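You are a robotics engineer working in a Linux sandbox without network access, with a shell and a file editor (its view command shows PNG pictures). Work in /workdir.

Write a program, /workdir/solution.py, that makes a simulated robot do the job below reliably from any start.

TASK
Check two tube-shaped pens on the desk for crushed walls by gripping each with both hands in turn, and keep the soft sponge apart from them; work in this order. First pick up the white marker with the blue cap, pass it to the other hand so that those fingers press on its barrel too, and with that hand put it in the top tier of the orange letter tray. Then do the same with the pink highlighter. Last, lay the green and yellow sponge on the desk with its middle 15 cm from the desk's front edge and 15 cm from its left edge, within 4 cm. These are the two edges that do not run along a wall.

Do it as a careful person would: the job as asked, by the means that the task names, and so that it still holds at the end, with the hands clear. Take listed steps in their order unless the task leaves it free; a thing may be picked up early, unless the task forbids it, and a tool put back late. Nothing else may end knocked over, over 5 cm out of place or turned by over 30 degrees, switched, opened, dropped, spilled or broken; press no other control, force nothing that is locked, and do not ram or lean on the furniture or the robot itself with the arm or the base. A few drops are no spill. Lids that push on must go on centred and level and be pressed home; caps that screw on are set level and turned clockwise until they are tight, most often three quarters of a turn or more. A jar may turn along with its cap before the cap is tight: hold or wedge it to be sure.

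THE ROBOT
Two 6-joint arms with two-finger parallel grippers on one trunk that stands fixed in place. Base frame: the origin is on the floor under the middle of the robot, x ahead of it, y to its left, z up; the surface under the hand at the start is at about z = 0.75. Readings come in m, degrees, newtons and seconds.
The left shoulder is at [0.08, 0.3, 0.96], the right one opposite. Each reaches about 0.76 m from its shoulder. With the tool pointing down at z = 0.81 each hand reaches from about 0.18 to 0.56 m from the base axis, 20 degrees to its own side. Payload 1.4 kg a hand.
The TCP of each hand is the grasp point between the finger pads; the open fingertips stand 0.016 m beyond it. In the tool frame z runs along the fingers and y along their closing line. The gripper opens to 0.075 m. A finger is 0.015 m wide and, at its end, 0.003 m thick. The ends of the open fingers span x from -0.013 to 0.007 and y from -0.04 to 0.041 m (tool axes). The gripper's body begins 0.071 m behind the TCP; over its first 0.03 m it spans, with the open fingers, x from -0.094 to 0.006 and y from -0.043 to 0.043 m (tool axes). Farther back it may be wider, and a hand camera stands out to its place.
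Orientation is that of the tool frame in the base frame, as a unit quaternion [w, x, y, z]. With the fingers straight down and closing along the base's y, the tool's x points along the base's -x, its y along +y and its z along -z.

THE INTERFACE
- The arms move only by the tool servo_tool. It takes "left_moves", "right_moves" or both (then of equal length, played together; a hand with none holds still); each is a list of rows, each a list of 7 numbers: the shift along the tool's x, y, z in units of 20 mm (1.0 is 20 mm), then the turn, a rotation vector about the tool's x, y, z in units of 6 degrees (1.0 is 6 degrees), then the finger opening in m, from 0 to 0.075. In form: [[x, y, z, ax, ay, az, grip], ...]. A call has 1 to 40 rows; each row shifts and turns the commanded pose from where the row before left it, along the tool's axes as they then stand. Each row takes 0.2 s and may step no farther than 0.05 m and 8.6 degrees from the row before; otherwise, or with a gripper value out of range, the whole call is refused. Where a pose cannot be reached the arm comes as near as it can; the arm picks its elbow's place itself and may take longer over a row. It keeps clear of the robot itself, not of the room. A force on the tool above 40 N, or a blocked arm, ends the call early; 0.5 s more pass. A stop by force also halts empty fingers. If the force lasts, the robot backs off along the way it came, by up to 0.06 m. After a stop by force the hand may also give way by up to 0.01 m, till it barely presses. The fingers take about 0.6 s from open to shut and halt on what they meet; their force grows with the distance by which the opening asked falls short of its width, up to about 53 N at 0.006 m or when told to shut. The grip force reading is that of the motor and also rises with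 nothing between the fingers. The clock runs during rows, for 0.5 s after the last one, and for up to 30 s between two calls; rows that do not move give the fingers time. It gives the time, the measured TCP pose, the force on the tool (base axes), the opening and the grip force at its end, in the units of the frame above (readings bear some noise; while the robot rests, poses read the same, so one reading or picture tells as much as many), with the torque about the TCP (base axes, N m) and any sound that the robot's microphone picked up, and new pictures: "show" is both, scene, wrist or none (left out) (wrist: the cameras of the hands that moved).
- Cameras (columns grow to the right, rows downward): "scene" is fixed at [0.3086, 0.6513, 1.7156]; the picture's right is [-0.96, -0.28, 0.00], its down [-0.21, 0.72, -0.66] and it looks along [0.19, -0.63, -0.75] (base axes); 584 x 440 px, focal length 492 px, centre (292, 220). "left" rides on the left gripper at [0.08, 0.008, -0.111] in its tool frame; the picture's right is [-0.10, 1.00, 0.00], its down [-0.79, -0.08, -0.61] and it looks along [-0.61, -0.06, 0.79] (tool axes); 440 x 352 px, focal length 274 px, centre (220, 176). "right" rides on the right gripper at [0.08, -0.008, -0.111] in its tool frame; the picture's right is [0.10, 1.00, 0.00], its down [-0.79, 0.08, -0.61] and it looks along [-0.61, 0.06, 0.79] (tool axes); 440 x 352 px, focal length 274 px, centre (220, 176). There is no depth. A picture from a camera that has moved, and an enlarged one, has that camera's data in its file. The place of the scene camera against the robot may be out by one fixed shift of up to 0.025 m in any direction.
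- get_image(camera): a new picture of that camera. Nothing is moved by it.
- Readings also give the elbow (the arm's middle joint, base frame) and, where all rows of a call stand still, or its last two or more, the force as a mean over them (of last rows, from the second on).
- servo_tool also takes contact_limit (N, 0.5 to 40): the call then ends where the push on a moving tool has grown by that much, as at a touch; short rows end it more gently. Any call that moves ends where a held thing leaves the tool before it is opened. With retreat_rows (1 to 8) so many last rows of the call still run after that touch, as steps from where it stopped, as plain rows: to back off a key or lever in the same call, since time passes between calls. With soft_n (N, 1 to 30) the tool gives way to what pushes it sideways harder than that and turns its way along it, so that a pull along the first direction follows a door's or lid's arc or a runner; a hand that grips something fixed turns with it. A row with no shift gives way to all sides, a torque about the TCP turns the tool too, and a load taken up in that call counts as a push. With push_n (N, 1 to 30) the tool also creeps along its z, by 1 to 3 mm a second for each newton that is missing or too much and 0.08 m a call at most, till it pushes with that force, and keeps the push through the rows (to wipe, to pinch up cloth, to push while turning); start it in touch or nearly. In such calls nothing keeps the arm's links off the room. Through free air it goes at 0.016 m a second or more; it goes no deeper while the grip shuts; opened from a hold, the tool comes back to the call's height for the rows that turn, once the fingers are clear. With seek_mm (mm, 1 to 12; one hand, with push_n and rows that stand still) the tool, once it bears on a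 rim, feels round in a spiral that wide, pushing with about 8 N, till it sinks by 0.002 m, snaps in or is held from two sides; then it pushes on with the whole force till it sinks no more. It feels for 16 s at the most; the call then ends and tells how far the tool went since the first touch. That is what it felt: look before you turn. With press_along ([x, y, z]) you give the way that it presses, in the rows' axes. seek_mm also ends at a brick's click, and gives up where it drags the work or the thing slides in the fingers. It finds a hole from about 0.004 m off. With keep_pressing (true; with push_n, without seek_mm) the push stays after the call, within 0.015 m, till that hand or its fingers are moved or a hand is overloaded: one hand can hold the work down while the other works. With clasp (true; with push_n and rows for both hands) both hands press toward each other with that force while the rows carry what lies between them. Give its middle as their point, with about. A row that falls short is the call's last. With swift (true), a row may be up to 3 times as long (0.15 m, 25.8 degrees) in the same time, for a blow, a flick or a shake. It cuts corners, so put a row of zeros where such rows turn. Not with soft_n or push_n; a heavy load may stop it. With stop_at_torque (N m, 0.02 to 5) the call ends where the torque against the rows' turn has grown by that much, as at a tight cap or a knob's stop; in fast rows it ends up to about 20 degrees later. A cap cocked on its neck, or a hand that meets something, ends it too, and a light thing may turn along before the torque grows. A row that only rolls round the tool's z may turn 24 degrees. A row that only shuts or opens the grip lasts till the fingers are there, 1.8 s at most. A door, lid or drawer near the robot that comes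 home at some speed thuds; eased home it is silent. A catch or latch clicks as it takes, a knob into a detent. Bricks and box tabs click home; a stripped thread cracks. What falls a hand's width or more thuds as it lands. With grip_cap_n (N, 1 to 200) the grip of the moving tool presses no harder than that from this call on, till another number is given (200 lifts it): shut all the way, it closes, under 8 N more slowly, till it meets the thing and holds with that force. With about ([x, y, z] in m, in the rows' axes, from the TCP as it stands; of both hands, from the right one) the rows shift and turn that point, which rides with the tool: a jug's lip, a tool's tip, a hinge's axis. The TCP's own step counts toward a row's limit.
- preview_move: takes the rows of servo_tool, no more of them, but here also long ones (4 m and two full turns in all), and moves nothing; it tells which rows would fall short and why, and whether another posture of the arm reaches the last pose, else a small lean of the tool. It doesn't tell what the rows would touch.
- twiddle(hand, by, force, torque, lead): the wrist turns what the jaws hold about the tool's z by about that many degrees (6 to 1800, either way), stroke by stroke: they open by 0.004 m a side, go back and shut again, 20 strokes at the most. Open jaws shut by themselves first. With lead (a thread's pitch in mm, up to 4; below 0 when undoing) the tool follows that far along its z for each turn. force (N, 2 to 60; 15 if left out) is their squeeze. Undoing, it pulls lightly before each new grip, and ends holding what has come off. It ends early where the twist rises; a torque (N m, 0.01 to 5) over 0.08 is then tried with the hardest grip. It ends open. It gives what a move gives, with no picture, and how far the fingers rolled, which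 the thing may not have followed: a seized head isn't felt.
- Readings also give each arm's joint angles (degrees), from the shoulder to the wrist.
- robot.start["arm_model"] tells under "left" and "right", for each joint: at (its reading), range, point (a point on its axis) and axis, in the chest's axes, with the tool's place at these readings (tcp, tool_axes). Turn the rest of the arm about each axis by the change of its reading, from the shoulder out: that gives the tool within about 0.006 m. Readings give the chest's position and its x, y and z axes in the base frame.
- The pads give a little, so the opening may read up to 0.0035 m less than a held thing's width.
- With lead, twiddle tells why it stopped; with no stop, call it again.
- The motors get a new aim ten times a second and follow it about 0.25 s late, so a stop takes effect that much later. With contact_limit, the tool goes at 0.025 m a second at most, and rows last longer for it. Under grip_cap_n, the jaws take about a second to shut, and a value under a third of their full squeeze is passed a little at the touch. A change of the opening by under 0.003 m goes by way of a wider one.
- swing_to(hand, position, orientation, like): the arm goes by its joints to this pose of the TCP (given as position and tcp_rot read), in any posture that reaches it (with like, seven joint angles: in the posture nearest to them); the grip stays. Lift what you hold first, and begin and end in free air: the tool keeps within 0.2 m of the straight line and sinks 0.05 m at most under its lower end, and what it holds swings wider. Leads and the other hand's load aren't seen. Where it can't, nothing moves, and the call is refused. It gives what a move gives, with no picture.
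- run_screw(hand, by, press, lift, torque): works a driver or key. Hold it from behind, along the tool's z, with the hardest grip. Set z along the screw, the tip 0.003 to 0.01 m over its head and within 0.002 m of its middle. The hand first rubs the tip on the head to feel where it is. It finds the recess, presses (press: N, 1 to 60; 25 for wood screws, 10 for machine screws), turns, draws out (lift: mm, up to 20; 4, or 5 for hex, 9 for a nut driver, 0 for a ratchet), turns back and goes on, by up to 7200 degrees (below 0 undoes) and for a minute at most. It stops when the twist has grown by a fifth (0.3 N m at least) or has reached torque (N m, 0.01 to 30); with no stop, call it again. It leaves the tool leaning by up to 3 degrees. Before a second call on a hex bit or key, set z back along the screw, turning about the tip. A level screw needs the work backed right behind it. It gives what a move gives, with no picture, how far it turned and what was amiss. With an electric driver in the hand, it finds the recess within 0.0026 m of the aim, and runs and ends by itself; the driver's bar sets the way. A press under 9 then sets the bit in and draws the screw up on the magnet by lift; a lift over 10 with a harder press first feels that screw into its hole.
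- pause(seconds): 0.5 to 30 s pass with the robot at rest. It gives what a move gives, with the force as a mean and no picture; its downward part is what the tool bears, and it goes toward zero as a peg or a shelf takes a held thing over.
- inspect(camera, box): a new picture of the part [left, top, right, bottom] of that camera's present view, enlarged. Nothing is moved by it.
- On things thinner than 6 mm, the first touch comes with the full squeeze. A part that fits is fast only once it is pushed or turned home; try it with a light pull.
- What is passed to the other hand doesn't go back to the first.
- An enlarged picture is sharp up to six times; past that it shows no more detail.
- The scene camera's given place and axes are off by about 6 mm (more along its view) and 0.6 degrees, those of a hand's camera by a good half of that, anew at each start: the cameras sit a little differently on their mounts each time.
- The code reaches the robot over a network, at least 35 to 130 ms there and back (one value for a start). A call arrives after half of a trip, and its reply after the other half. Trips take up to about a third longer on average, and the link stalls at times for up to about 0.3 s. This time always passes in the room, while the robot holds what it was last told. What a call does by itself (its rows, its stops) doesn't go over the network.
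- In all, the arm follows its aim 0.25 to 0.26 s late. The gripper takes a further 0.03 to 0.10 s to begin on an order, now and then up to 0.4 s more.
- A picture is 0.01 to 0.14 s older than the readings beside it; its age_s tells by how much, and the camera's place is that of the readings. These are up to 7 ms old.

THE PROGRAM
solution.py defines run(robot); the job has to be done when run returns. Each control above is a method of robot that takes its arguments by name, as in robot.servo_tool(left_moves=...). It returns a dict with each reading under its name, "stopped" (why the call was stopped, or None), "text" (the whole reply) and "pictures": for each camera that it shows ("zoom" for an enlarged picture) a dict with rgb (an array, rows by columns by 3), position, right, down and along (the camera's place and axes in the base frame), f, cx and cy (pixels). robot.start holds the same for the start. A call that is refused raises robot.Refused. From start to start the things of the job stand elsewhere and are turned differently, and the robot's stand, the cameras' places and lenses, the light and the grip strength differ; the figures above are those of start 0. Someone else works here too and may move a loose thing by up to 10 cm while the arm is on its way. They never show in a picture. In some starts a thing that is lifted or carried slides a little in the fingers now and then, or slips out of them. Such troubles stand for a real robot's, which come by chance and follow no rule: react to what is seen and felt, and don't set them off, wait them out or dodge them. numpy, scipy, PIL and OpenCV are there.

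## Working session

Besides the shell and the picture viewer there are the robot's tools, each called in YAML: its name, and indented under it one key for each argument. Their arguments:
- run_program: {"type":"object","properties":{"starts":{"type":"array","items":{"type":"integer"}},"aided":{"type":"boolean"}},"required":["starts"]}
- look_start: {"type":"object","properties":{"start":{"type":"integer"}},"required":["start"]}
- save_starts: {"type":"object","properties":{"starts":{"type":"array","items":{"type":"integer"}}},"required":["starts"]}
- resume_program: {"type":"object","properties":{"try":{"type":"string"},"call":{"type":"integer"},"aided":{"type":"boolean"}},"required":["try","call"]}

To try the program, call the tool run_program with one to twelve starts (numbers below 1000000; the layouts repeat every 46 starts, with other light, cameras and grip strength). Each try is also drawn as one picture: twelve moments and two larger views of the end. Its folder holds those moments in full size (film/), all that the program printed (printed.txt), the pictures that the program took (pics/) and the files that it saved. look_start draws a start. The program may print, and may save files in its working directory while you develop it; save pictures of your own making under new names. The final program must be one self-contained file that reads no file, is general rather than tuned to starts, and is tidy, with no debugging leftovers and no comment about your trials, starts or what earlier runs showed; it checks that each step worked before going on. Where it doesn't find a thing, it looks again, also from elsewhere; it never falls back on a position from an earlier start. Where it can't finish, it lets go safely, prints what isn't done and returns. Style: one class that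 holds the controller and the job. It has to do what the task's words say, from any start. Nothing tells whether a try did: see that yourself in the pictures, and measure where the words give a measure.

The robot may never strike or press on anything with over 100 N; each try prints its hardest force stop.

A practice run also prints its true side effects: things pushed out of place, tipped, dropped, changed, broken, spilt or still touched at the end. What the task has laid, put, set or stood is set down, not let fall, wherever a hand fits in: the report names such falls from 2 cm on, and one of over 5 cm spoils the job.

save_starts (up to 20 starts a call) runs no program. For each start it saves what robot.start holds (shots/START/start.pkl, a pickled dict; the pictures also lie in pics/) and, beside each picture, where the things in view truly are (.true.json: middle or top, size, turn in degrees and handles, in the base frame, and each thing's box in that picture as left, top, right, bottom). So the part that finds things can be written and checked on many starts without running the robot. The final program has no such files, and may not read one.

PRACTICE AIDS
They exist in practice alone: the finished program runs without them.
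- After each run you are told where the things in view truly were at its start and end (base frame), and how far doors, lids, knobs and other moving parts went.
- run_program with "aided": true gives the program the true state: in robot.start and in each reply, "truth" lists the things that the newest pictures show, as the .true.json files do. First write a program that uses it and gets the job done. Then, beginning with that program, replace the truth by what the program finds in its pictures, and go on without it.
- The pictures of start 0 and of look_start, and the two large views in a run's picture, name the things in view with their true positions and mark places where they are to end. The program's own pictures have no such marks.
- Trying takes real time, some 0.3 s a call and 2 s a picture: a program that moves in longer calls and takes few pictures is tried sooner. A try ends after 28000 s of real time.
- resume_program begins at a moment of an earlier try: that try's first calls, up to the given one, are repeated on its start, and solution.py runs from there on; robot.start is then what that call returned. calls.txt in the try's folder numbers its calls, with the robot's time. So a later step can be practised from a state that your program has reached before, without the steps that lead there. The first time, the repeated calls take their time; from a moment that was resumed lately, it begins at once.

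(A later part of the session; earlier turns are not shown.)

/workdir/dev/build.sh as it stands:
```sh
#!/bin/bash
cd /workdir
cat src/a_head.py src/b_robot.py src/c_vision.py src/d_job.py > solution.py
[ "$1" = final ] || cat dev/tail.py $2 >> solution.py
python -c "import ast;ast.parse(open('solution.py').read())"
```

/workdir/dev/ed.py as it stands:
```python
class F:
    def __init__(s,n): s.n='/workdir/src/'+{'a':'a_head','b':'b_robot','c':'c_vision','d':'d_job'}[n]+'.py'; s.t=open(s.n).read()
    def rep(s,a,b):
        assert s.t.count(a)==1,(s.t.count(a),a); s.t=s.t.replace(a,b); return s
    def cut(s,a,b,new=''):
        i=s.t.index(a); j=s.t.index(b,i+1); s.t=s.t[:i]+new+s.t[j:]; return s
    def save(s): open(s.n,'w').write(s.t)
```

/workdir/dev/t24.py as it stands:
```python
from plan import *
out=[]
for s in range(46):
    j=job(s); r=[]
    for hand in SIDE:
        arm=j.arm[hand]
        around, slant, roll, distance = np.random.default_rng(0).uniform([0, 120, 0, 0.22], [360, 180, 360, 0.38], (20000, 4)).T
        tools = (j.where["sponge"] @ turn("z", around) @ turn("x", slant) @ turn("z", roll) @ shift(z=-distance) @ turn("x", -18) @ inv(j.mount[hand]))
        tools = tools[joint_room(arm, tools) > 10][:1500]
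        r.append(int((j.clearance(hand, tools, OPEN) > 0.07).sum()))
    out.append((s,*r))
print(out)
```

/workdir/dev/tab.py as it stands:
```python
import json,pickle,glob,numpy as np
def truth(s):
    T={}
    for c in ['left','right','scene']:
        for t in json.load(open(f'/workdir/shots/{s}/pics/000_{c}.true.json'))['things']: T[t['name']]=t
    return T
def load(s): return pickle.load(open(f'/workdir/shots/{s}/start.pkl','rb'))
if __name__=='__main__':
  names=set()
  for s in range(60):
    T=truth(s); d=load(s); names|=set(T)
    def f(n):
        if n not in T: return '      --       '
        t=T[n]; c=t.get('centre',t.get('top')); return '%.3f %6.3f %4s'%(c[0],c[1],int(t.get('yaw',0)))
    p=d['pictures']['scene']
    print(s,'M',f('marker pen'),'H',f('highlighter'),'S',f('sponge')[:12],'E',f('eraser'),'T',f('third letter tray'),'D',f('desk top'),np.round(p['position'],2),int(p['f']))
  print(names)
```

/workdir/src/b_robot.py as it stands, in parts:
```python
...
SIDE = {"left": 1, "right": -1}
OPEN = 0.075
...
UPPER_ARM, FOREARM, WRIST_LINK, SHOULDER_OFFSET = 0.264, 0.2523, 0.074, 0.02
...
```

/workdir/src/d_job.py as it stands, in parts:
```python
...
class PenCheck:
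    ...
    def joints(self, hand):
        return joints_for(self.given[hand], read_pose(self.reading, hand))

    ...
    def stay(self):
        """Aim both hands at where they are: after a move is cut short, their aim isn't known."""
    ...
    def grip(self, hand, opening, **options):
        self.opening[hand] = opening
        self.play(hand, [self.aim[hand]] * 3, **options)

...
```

```bash
cd /workdir && python - <<'E'
import sys; sys.path.insert(0,'/workdir/dev')
from ed import F
d=F('d')
d.rep('(0.02, 0.02, 0.003, 0, 2, 15)','(0.02, 0.02, 0, 0, 0, 15)')
d.rep('''        gaps.append([((cdist(own, others) - sizes).min(1) - radii).min() for own in centres])
''','''        gaps.append([((cdist(own, others) - sizes).min(1) - radii).min() for own in centres])
        gaps.append((reach - radii - SHOULDER_RADIUS)[:, radii < 0.035].min(1))
''').rep('''        outer = norm(centres - self.arm[hand].base, axis=-1) > 0.1
''','''        reach = norm(centres - self.arm[hand].base, axis=-1)
''').rep('.min(-1, where=outer, initial=1)','.min(-1, where=reach > 0.1, initial=1)')
d.rep('''            if reply["stopped"] or short:
                self.stay()
''','''            if reply["stopped"] or short:
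                self.aim = {side: self.joints(side) for side in SIDE}
                self.adrift = set(SIDE)
            self.stay()
''').cut('''    def stay(self):''','''    def grip(self''','''    def stay(self):
        """Aim hands at where they are if their aim isn't known, as after a move was cut short."""
        for hand in sorted(self.adrift):
            with suppress(self.robot.Refused):
                self.reading = self.robot.swing_to(hand=hand,
                                                   position=self.reading[hand + "_position"],
                                                   orientation=self.reading[hand + "_tcp_rot"])
                self.aim[hand] = self.joints(hand)
                self.adrift.remove(hand)

''').rep('''        self.opening = dict.fromkeys(SIDE, OPEN)
''','''        self.adrift = set()
        self.opening = dict.fromkeys(SIDE, OPEN)
''')
d.rep('''            with suppress(self.robot.Refused):
''','''            posture = self.joints(hand)
            with suppress(self.robot.Refused):
''').rep('''                self.aim[hand] = self.joints(hand)
                self.adrift''','''                self.aim[hand] = posture
                self.adrift''')
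d.save()
F('b').rep('UPPER_ARM, FOREARM, WRIST_LINK, SHOULDER_OFFSET = 0.264, 0.2523, 0.074, 0.02','UPPER_ARM, FOREARM, WRIST_LINK = 0.264, 0.2523, 0.074\nSHOULDER_OFFSET, SHOULDER_RADIUS = 0.02, 0.045').save()
E
dev/build.sh dev; cd dev; python plan.py | tail -30; python t24.py | cut -c1-400
```

```text
2 marker 0 ('right', 'move') [ 0.58 -0.13  0.76] 1
2 highlighter 0 ('right', 'move') [ 0.29 -0.16  0.76] -162
11 highlighter 0 ('right', 'move') [ 0.26 -0.17  0.76] -157
15 highlighter 4 None [ 0.14 -0.25  0.76] 43
23 highlighter 0 ('right', 'move') [ 0.29 -0.17  0.76] -174
24 marker 0 ('right', 'move') [0.47 0.2  0.76] 86
34 marker 0 ('right', 'move') [ 0.69 -0.02  0.76] 168
34 marker 3 None [ 0.74 -0.01  0.76] 173
34 highlighter 0 ('right', 'move') [ 0.58 -0.09  0.76] -78
37 highlighter 0 ('right', 'move') [ 0.29 -0.24  0.76] 150
('h', False, ('right', 'give')) 41
('h', False, ('right', 'move')) 5
('h', True, ('right', 'give')) 205
('h', True, ('right', 'move')) 22
('h', True, None) 1
('m', False, ('right', 'give')) 43
('m', False, ('right', 'move')) 3
('m', True, ('left', 'move')) 2
('m', True, ('right', 'give')) 159
('m', True, ('right', 'move')) 24
('m', True, None) 1
('s', False, ('right', 'move')) 46
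('s', True, ('right', 'move')) 140
[(0, 591, 1027), (1, 694, 917), (2, 745, 977), (3, 808, 1028), (4, 755, 825), (5, 588, 998), (6, 810, 939), (7, 624, 902), (8, 706, 943), (9, 651, 827), (10, 621, 842), (11, 710, 815), (12, 432, 968), (13, 751, 897), (14, 627, 960), (15, 486, 813), (16, 711, 896), (17, 632, 1049), (18, 564, 988), (19, 696, 871), (20, 659, 1076), (21, 722, 871), (22, 388, 812), (23, 671, 854), (24, 682, 476), (25, 
```

run_program:
  starts: [26,27,28,29,30,31,32,33]
  aided: true

```text
start 26: the program ran to its end; ended at 467 s after 182 calls; force stops 0; side effects: none; picture: runs/024_start26/film.png
truly, at the start (base frame, m): marker pen middle [0.549, -0.271, 0.759], turned 74.0 degrees; third letter tray top [0.761, 0.092, 0.934], turned -46.0 degrees; highlighter middle [0.46, -0.417, 0.758], turned 4.0 degrees; sponge middle [0.398, -0.077, 0.766]; desk top top [0.894, -0.377, 0.75], turned -45.0 degrees; eraser middle [0.372, -0.505, 0.756], turned -45.0 degrees; lower front tray link middle [0.625, -0.041, 0.825], turned to 0.0 degrees (shut 0.0, open 39.0); upper front tray link middle [0.678, 0.011, 0.914], turned to 0.0 degrees (shut 0.0, open 39.0); second tray tier middle [0.723, 0.056, 0.856], turned to 0.0 degrees (shut 0.0, open 39.0); lower rear tray link middle [0.747, 0.079, 0.825], turned to 0.0 degrees (shut 0.0, open 39.0); three-tier letter tray middle [0.654, -0.012, 0.784], turned -46.0 degrees; third tray tier middle [0.776, 0.108, 0.945], turned to 0.0 degrees (shut 0.0, open 39.0); upper rear tray link middle [0.8, 0.131, 0.914], turned to 0.0 degrees (shut 0.0, open 39.0); voucher file cover middle [0.818, -0.353, 0.752], turned to -0.0 degrees (shut 101.0, open 0.0)
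truly, at the end (base frame, m): marker pen middle [0.735, -0.033, 0.942], turned 15.0 degrees; third letter tray top [0.761, 0.092, 0.934], turned -46.0 degrees; highlighter middle [0.704, 0.024, 0.942], turned 15.0 degrees; sponge middle [0.324, -0.292, 0.766]; desk top top [0.894, -0.377, 0.75], turned -45.0 degrees
truly, parts that move: lower front tray link turns from 0 (shut) to 39 (open) degrees: 0 at the start, 0 to 0 on the way, 0 at the end; upper front tray link turns from 0 (shut) to 39 (open) degrees: 0 at the start, 0 to 0 on the way, 0 at the end; second tray tier turns from 0 (shut) to 39 (open) degrees: 0 at the start, 0 to 0 on the way, 0 at the end; lower rear tray link turns from 0 (shut) to 39 (open) degrees: 0 at the start, 0 to 0 on the way, 0 at the end; third tray tier turns from 0 (shut) to 39 (open) degrees: 0 at the start, 0 to 0 on the way, 0 at the end; upper rear tray link turns from 0 (shut) to 39 (open) degrees: 0 at the start, 0 to 0 on the way, 0 at the end; voucher file cover turns from 101 (shut) to 0 (open) degrees: -0 at the start, -0 to -0 on the way, -0 at the end; bill file cover turns from 101 (shut) to 0 (open) degrees: -0 at the start, -0 to -0 on the way, -0 at the end
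All done.

start 27: the program ran to its end; ended at 436 s after 167 calls; force stops 0; side effects: none; picture: runs/024_start27/film.png
truly, at the start (base frame, m): marker pen middle [0.389, -0.269, 0.759], turned -146.0 degrees; third letter tray top [0.737, 0.206, 0.934], turned -46.0 degrees; highlighter middle [0.257, -0.194, 0.758], turned 83.0 degrees; sponge middle [0.356, -0.029, 0.766]; desk top top [0.858, -0.342, 0.75], turned -45.0 degrees; eraser middle [0.349, -0.391, 0.756], turned -45.0 degrees; lower front tray link middle [0.602, 0.073, 0.825], turned to 0.0 degrees (shut 0.0, open 39.0); upper front tray link middle [0.655, 0.125, 0.914], turned to 0.0 degrees (shut 0.0, open 39.0); second tray tier middle [0.7, 0.169, 0.856], turned to 0.0 degrees (shut 0.0, open 39.0); three-tier letter tray middle [0.631, 0.101, 0.784], turned -46.0 degrees; lower rear tray link middle [0.724, 0.193, 0.825], turned to 0.0 degrees (shut 0.0, open 39.0); third tray tier middle [0.753, 0.222, 0.945], turned to 0.0 degrees (shut 0.0, open 39.0); upper rear tray link middle [0.777, 0.245, 0.914], turned to 0.0 degrees (shut 0.0, open 39.0); voucher file cover middle [0.783, -0.318, 0.752], turned to -0.0 degrees (shut 101.0, open 0.0)
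truly, at the end (base frame, m): marker pen middle [0.714, 0.112, 0.944], turned 14.0 degrees; third letter tray top [0.737, 0.206, 0.934], turned -46.0 degrees; highlighter middle [0.699, 0.179, 0.942], turned 35.0 degrees; sponge middle [0.289, -0.261, 0.766]; desk top top [0.858, -0.342, 0.75], turned -45.0 degrees; eraser middle [0.349, -0.391, 0.756], turned -45.0 degrees
truly, parts that move: lower front tray link turns from 0 (shut) to 39 (open) degrees: 0 at the start, 0 to 0 on the way, 0 at the end; upper front tray link turns from 0 (shut) to 39 (open) degrees: 0 at the start, 0 to 0 on the way, 0 at the end; second tray tier turns from 0 (shut) to 39 (open) degrees: 0 at the start, 0 to 0 on the way, 0 at the end; lower rear tray link turns from 0 (shut) to 39 (open) degrees: 0 at the start, 0 to 0 on the way, 0 at the end; third tray tier turns from 0 (shut) to 39 (open) degrees: 0 at the start, 0 to 0 on the way, 0 at the end; upper rear tray link turns from 0 (shut) to 39 (open) degrees: 0 at the start, 0 to 0 on the way, 0 at the end; voucher file cover turns from 101 (shut) to 0 (open) degrees: -0 at the start, -0 to -0 on the way, -0 at the end; bill file cover turns from 101 (shut) to 0 (open) degrees: -0 at the start, -0 to -0 on the way, -0 at the end
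All done.

start 28: the program ran to its end; ended at 442 s after 176 calls; force stops 0; side effects: none; picture: runs/024_start28/film.png
truly, at the start (base frame, m): marker pen middle [0.563, -0.266, 0.759], turned 177.0 degrees; third letter tray top [0.792, 0.195, 0.934], turned -46.0 degrees; highlighter middle [0.338, -0.185, 0.758], turned 56.0 degrees; sponge middle [0.419, -0.032, 0.766]; eraser middle [0.404, -0.402, 0.756], turned -45.0 degrees; lower front tray link middle [0.657, 0.061, 0.825], turned to 0.0 degrees (shut 0.0, open 39.0); upper front tray link middle [0.71, 0.114, 0.914], turned to 0.0 degrees (shut 0.0, open 39.0); three-tier letter tray middle [0.686, 0.09, 0.784], turned -46.0 degrees; second tray tier middle [0.755, 0.158, 0.856], turned to 0.0 degrees (shut 0.0, open 39.0); lower rear tray link middle [0.779, 0.181, 0.825], turned to 0.0 degrees (shut 0.0, open 39.0); third tray tier middle [0.808, 0.21, 0.945], turned to 0.0 degrees (shut 0.0, open 39.0); upper rear tray link middle [0.832, 0.234, 0.914], turned to 0.0 degrees (shut 0.0, open 39.0)
truly, at the end (base frame, m): marker pen middle [0.769, 0.105, 0.944], turned 5.0 degrees; third letter tray top [0.792, 0.195, 0.934], turned -46.0 degrees; highlighter middle [0.761, 0.16, 0.943], turned 20.0 degrees; sponge middle [0.366, -0.187, 0.766]; eraser middle [0.404, -0.402, 0.756], turned -45.0 degrees
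truly, parts that move: lower front tray link turns from 0 (shut) to 39 (open) degrees: 0 at the start, 0 to 0 on the way, 0 at the end; upper front tray link turns from 0 (shut) to 39 (open) degrees: 0 at the start, 0 to 0 on the way, 0 at the end; second tray tier turns from 0 (shut) to 39 (open) degrees: 0 at the start, 0 to 0 on the way, 0 at the end; lower rear tray link turns from 0 (shut) to 39 (open) degrees: 0 at the start, 0 to 0 on the way, 0 at the end; third tray tier turns from 0 (shut) to 39 (open) degrees: 0 at the start, 0 to 0 on the way, 0 at the end; upper rear tray link turns from 0 (shut) to 39 (open) degrees: 0 at the start, 0 to 0 on the way, 0 at the end; voucher file cover turns from 101 (shut) to 0 (open) degrees: -0 at the start, -0 to -0 on the way, -0 at the end; voucher file spine turns from 90 (shut) to 0 (open) degrees: 0 at the start, 0 to 0 on the way, 0 at the end
All done.

start 29: the program ran to its end; ended at 418 s after 171 calls; force stops 0; side effects: none; picture: runs/024_start29/film.png
truly, at the start (base frame, m): marker pen middle [0.41, -0.233, 0.759], turned -56.0 degrees; third letter tray top [0.796, 0.127, 0.934], turned -46.0 degrees; highlighter middle [0.28, -0.32, 0.758], turned 4.0 degrees; sponge middle [0.41, -0.106, 0.766]; desk top top [0.929, -0.342, 0.75], turned -45.0 degrees; eraser middle [0.407, -0.47, 0.756], turned -45.0 degrees; lower front tray link middle [0.66, -0.006, 0.825], turned to 0.0 degrees (shut 0.0, open 39.0); upper front tray link middle [0.713, 0.046, 0.914], turned to 0.0 degrees (shut 0.0, open 39.0); second tray tier middle [0.759, 0.091, 0.856], turned to 0.0 degrees (shut 0.0, open 39.0); three-tier letter tray middle [0.69, 0.023, 0.784], turned -46.0 degrees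; lower rear tray link middle [0.782, 0.114, 0.825], turned to 0.0 degrees (shut 0.0, open 39.0); third tray tier middle [0.812, 0.143, 0.945], turned to 0.0 degrees (shut 0.0, open 39.0)
truly, at the end (base frame, m): marker pen middle [0.746, 0.066, 0.942], turned 21.0 degrees; third letter tray top [0.796, 0.127, 0.934], turned -46.0 degrees; highlighter middle [0.769, 0.095, 0.942], turned 22.0 degrees; sponge middle [0.366, -0.252, 0.766]; desk top top [0.929, -0.342, 0.75], turned -45.0 degrees; eraser middle [0.407, -0.47, 0.756], turned -45.0 degrees
truly, parts that move: lower front tray link turns from 0 (shut) to 39 (open) degrees: 0 at the start, 0 to 0 on the way, 0 at the end; upper front tray link turns from 0 (shut) to 39 (open) degrees: 0 at the start, 0 to 0 on the way, 0 at the end; second tray tier turns from 0 (shut) to 39 (open) degrees: 0 at the start, 0 to 0 on the way, 0 at the end; lower rear tray link turns from 0 (shut) to 39 (open) degrees: 0 at the start, 0 to 0 on the way, 0 at the end; third tray tier turns from 0 (shut) to 39 (open) degrees: 0 at the start, 0 to 0 on the way, 0 at the end; upper rear tray link turns from 0 (shut) to 39 (open) degrees: 0 at the start, 0 to 0 on the way, 0 at the end; bill file cover turns from 101 (shut) to 0 (open) degrees: -0 at the start, -0 to -0 on the way, -0 at the end; voucher file cover turns from 101 (shut) to 0 (open) degrees: -0 at the start, -0 to -0 on the way, -0 at the end
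All done.

start 30: the program ran to its end; ended at 443 s after 178 calls; force stops 0; side effects: none; picture: runs/024_start30/film.png
truly, at the start (base frame, m): marker pen middle [0.545, -0.22, 0.759], turned 133.0 degrees; third letter tray top [0.779, 0.181, 0.934], turned -46.0 degrees; highlighter middle [0.269, -0.202, 0.758], turned 4.0 degrees; sponge middle [0.391, -0.029, 0.766]; eraser middle [0.39, -0.416, 0.756], turned -45.0 degrees; lower front tray link middle [0.643, 0.048, 0.825], turned to 0.0 degrees (shut 0.0, open 39.0); upper front tray link middle [0.697, 0.1, 0.914], turned to 0.0 degrees (shut 0.0, open 39.0); three-tier letter tray middle [0.673, 0.077, 0.784], turned -46.0 degrees; second tray tier middle [0.742, 0.145, 0.856], turned to 0.0 degrees (shut 0.0, open 39.0); lower rear tray link middle [0.765, 0.168, 0.825], turned to 0.0 degrees (shut 0.0, open 39.0); third tray tier middle [0.795, 0.197, 0.945], turned to 0.0 degrees (shut 0.0, open 39.0); upper rear tray link middle [0.818, 0.22, 0.914], turned to 0.0 degrees (shut 0.0, open 39.0); voucher file cover middle [0.818, -0.282, 0.752], turned to -0.0 degrees (shut 101.0, open 0.0)
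truly, at the end (base frame, m): marker pen middle [0.762, 0.087, 0.944], turned 13.0 degrees; third letter tray top [0.779, 0.181, 0.934], turned -46.0 degrees; highlighter middle [0.74, 0.154, 0.943], turned 34.0 degrees; sponge middle [0.333, -0.222, 0.766]; eraser middle [0.39, -0.416, 0.756], turned -45.0 degrees
truly, parts that move: lower front tray link turns from 0 (shut) to 39 (open) degrees: 0 at the start, 0 to 0 on the way, 0 at the end; upper front tray link turns from 0 (shut) to 39 (open) degrees: 0 at the start, 0 to 0 on the way, 0 at the end; second tray tier turns from 0 (shut) to 39 (open) degrees: 0 at the start, 0 to 0 on the way, 0 at the end; lower rear tray link turns from 0 (shut) to 39 (open) degrees: 0 at the start, 0 to 0 on the way, 0 at the end; third tray tier turns from 0 (shut) to 39 (open) degrees: 0 at the start, 0 to 0 on the way, 0 at the end; upper rear tray link turns from 0 (shut) to 39 (open) degrees: 0 at the start, 0 to 0 on the way, 0 at the end; voucher file cover turns from 101 (shut) to 0 (open) degrees: -0 at the start, -0 to -0 on the way, -0 at the end; bill file cover turns from 101 (shut) to 0 (open) degrees: -0 at the start, -0 to -0 on the way, -0 at the end
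All done.

start 31: the program ran to its end; ended at 446 s after 169 calls; force stops 0; side effects: none; picture: runs/024_start31/film.png
truly, at the start (base frame, m): marker pen middle [0.437, -0.274, 0.759], turned 149.0 degrees; third letter tray top [0.783, 0.185, 0.934], turned -46.0 degrees; highlighter middle [0.326, -0.163, 0.758], turned -122.0 degrees; sponge middle [0.401, -0.036, 0.766]; eraser middle [0.395, -0.412, 0.756], turned -45.0 degrees; lower front tray link middle [0.648, 0.052, 0.825], turned to 0.0 degrees (shut 0.0, open 39.0); upper front tray link middle [0.701, 0.104, 0.914], turned to 0.0 degrees (shut 0.0, open 39.0); three-tier letter tray middle [0.677, 0.081, 0.784], turned -46.0 degrees; second tray tier middle [0.746, 0.149, 0.856], turned to 0.0 degrees (shut 0.0, open 39.0); lower rear tray link middle [0.77, 0.172, 0.825], turned to 0.0 degrees (shut 0.0, open 39.0); third tray tier middle [0.799, 0.201, 0.945], turned to 0.0 degrees (shut 0.0, open 39.0); upper rear tray link middle [0.823, 0.224, 0.914], turned to 0.0 degrees (shut 0.0, open 39.0)
truly, at the end (base frame, m): marker pen middle [0.753, 0.094, 0.944], turned 5.0 degrees; third letter tray top [0.783, 0.185, 0.934], turned -45.0 degrees; highlighter middle [0.744, 0.166, 0.943], turned 26.0 degrees; sponge middle [0.366, -0.188, 0.766]; eraser middle [0.395, -0.412, 0.756], turned -45.0 degrees
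truly, parts that move: lower front tray link turns from 0 (shut) to 39 (open) degrees: 0 at the start, 0 to 0 on the way, 0 at the end; upper front tray link turns from 0 (shut) to 39 (open) degrees: 0 at the start, 0 to 0 on the way, 0 at the end; second tray tier turns from 0 (shut) to 39 (open) degrees: 0 at the start, 0 to 0 on the way, 0 at the end; lower rear tray link turns from 0 (shut) to 39 (open) degrees: 0 at the start, 0 to 0 on the way, 0 at the end; third tray tier turns from 0 (shut) to 39 (open) degrees: 0 at the start, 0 to 0 on the way, 0 at the end; upper rear tray link turns from 0 (shut) to 39 (open) degrees: 0 at the start, 0 to 0 on the way, 0 at the end; voucher file cover turns from 101 (shut) to 0 (open) degrees: -0 at the start, -0 to -0 on the way, -0 at the end; bill file cover turns from 101 (shut) to 0 (open) degrees: -0 at the start, -0 to -0 on the way, -0 at the end
All done.

start 32: the program ran to its end; ended at 492 s after 189 calls; force stops 0; side effects: none; picture: runs/024_start32/film.png
truly, at the start (base frame, m): marker pen middle [0.402, -0.093, 0.759], turned -36.0 degrees; third letter tray top [0.804, 0.209, 0.934], turned -46.0 degrees; highlighter middle [0.487, -0.176, 0.758], turned 57.0 degrees; sponge middle [0.472, 0.008, 0.766]; eraser middle [0.416, -0.387, 0.756], turned -45.0 degrees; lower front tray link middle [0.669, 0.076, 0.825], turned to 0.0 degrees (shut 0.0, open 39.0); upper front tray link middle [0.722, 0.128, 0.914], turned to 0.0 degrees (shut 0.0, open 39.0); three-tier letter tray middle [0.698, 0.105, 0.784], turned -46.0 degrees; second tray tier middle [0.767, 0.173, 0.856], turned to 0.0 degrees (shut 0.0, open 39.0); lower rear tray link middle [0.791, 0.196, 0.825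], turned to 0.0 degrees (shut 0.0, open 39.0); third tray tier middle [0.82, 0.225, 0.945], turned to 0.0 degrees (shut 0.0, open 39.0)
truly, at the end (base frame, m): marker pen middle [0.762, 0.133, 0.944], turned 13.0 degrees; third letter tray top [0.804, 0.21, 0.934], turned -46.0 degrees; highlighter middle [0.766, 0.171, 0.942], turned 35.0 degrees; sponge middle [0.353, -0.255, 0.766]; eraser middle [0.416, -0.387, 0.756], turned -45.0 degrees
truly, parts that move: lower front tray link turns from 0 (shut) to 39 (open) degrees: 0 at the start, 0 to 0 on the way, 0 at the end; upper front tray link turns from 0 (shut) to 39 (open) degrees: 0 at the start, 0 to 0 on the way, 0 at the end; second tray tier turns from 0 (shut) to 39 (open) degrees: 0 at the start, 0 to 0 on the way, 0 at the end; lower rear tray link turns from 0 (shut) to 39 (open) degrees: 0 at the start, 0 to 0 on the way, 0 at the end; third tray tier turns from 0 (shut) to 39 (open) degrees: 0 at the start, 0 to 0 on the way, 0 at the end; upper rear tray link turns from 0 (shut) to 39 (open) degrees: 0 at the start, 0 to 0 on the way, 0 at the end; bill file cover turns from 101 (shut) to 0 (open) degrees: -0 at the start, -0 to -0 on the way, -0 at the end; voucher file cover turns from 101 (shut) to 0 (open) degrees: -0 at the start, -0 to -0 on the way, -0 at the end
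All done.

start 33: the program ran to its end; ended at 414 s after 168 calls; force stops 0; side effects: none; picture: runs/024_start33/film.png
truly, at the start (base frame, m): marker pen middle [0.541, -0.264, 0.759], turned -17.0 degrees; third letter tray top [0.773, 0.171, 0.934], turned -46.0 degrees; highlighter middle [0.291, -0.267, 0.758], turned -70.0 degrees; sponge middle [0.392, -0.085, 0.766]; desk top top [0.894, -0.377, 0.75], turned -45.0 degrees; eraser middle [0.384, -0.426, 0.756], turned -45.0 degrees; lower front tray link middle [0.637, 0.037, 0.825], turned to 0.0 degrees (shut 0.0, open 39.0); upper front tray link middle [0.69, 0.09, 0.914], turned to 0.0 degrees (shut 0.0, open 39.0); second tray tier middle [0.735, 0.134, 0.856], turned to 0.0 degrees (shut 0.0, open 39.0); three-tier letter tray middle [0.666, 0.066, 0.784], turned -46.0 degrees; lower rear tray link middle [0.759, 0.157, 0.825], turned to 0.0 degrees (shut 0.0, open 39.0); third tray tier middle [0.789, 0.186, 0.945], turned to 0.0 degrees (shut 0.0, open 39.0); upper rear tray link middle [0.812, 0.209, 0.914], turned to 0.0 degrees (shut 0.0, open 39.0); voucher file cover middle [0.818, -0.353, 0.752], turned to -0.0 degrees (shut 101.0, open 0.0)
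truly, at the end (base frame, m): marker pen middle [0.742, 0.09, 0.942], turned 24.0 degrees; third letter tray top [0.773, 0.171, 0.934], turned -46.0 degrees; highlighter middle [0.714, 0.127, 0.943], turned 24.0 degrees; sponge middle [0.332, -0.291, 0.766]; desk top top [0.894, -0.377, 0.75], turned -45.0 degrees; eraser middle [0.384, -0.426, 0.756], turned -45.0 degrees
truly, parts that move: lower front tray link turns from 0 (shut) to 39 (open) degrees: 0 at the start, 0 to 0 on the way, 0 at the end; upper front tray link turns from 0 (shut) to 39 (open) degrees: 0 at the start, 0 to 0 on the way, 0 at the end; second tray tier turns from 0 (shut) to 39 (open) degrees: 0 at the start, 0 to 0 on the way, 0 at the end; lower rear tray link turns from 0 (shut) to 39 (open) degrees: 0 at the start, 0 to 0 on the way, 0 at the end; third tray tier turns from 0 (shut) to 39 (open) degrees: 0 at the start, 0 to 0 on the way, 0 at the end; upper rear tray link turns from 0 (shut) to 39 (open) degrees: 0 at the start, 0 to 0 on the way, 0 at the end; voucher file cover turns from 101 (shut) to 0 (open) degrees: -0 at the start, -0 to -0 on the way, -0 at the end; bill file cover turns from 101 (shut) to 0 (open) degrees: -0 at the start, -0 to -0 on the way, -0 at the end
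All done.
```

```bash
cd /workdir; python dev/sum.py 024; python -c "
import json;D=json.load(open('dev/desks.json'));print([k for k in range(46) if str(k) not in D])"
```

```text
024_start26 L26 467s m[-106  -72    8] h[-88  -9   8] tray0 sponge[-7 -6 16] 
024_start27 L27 436s m[-82 -52  10] h[-46   7   8] tray0 sponge[-4 -8 16] 
024_start28 L28 441s m[-79 -49  10] h[-47  -4   9] tray0 sponge[-2 -1 16] 
024_start29 L29 417s m[-78  -9   8] h[-42  -4   8] tray0 sponge[-6  3 16] 
024_start30 L30 443s m[-78 -56  10] h[-47   8   9] tray0 sponge[ 0  0 16] 
024_start31 L31 445s m[-86 -43  10] h[-41  14   9] tray0 sponge[-1 -2 16] 
024_start32 L32 491s m[-84 -26  10] h[-54  -2   8] tray1 sponge[-13  -9  16] 
024_start33 L33 413s m[-79 -37   8] h[-73   9   9] tray0 sponge[-2  1 16] 
[35, 36, 37, 38, 39, 40, 41, 42, 43, 44, 45]
```

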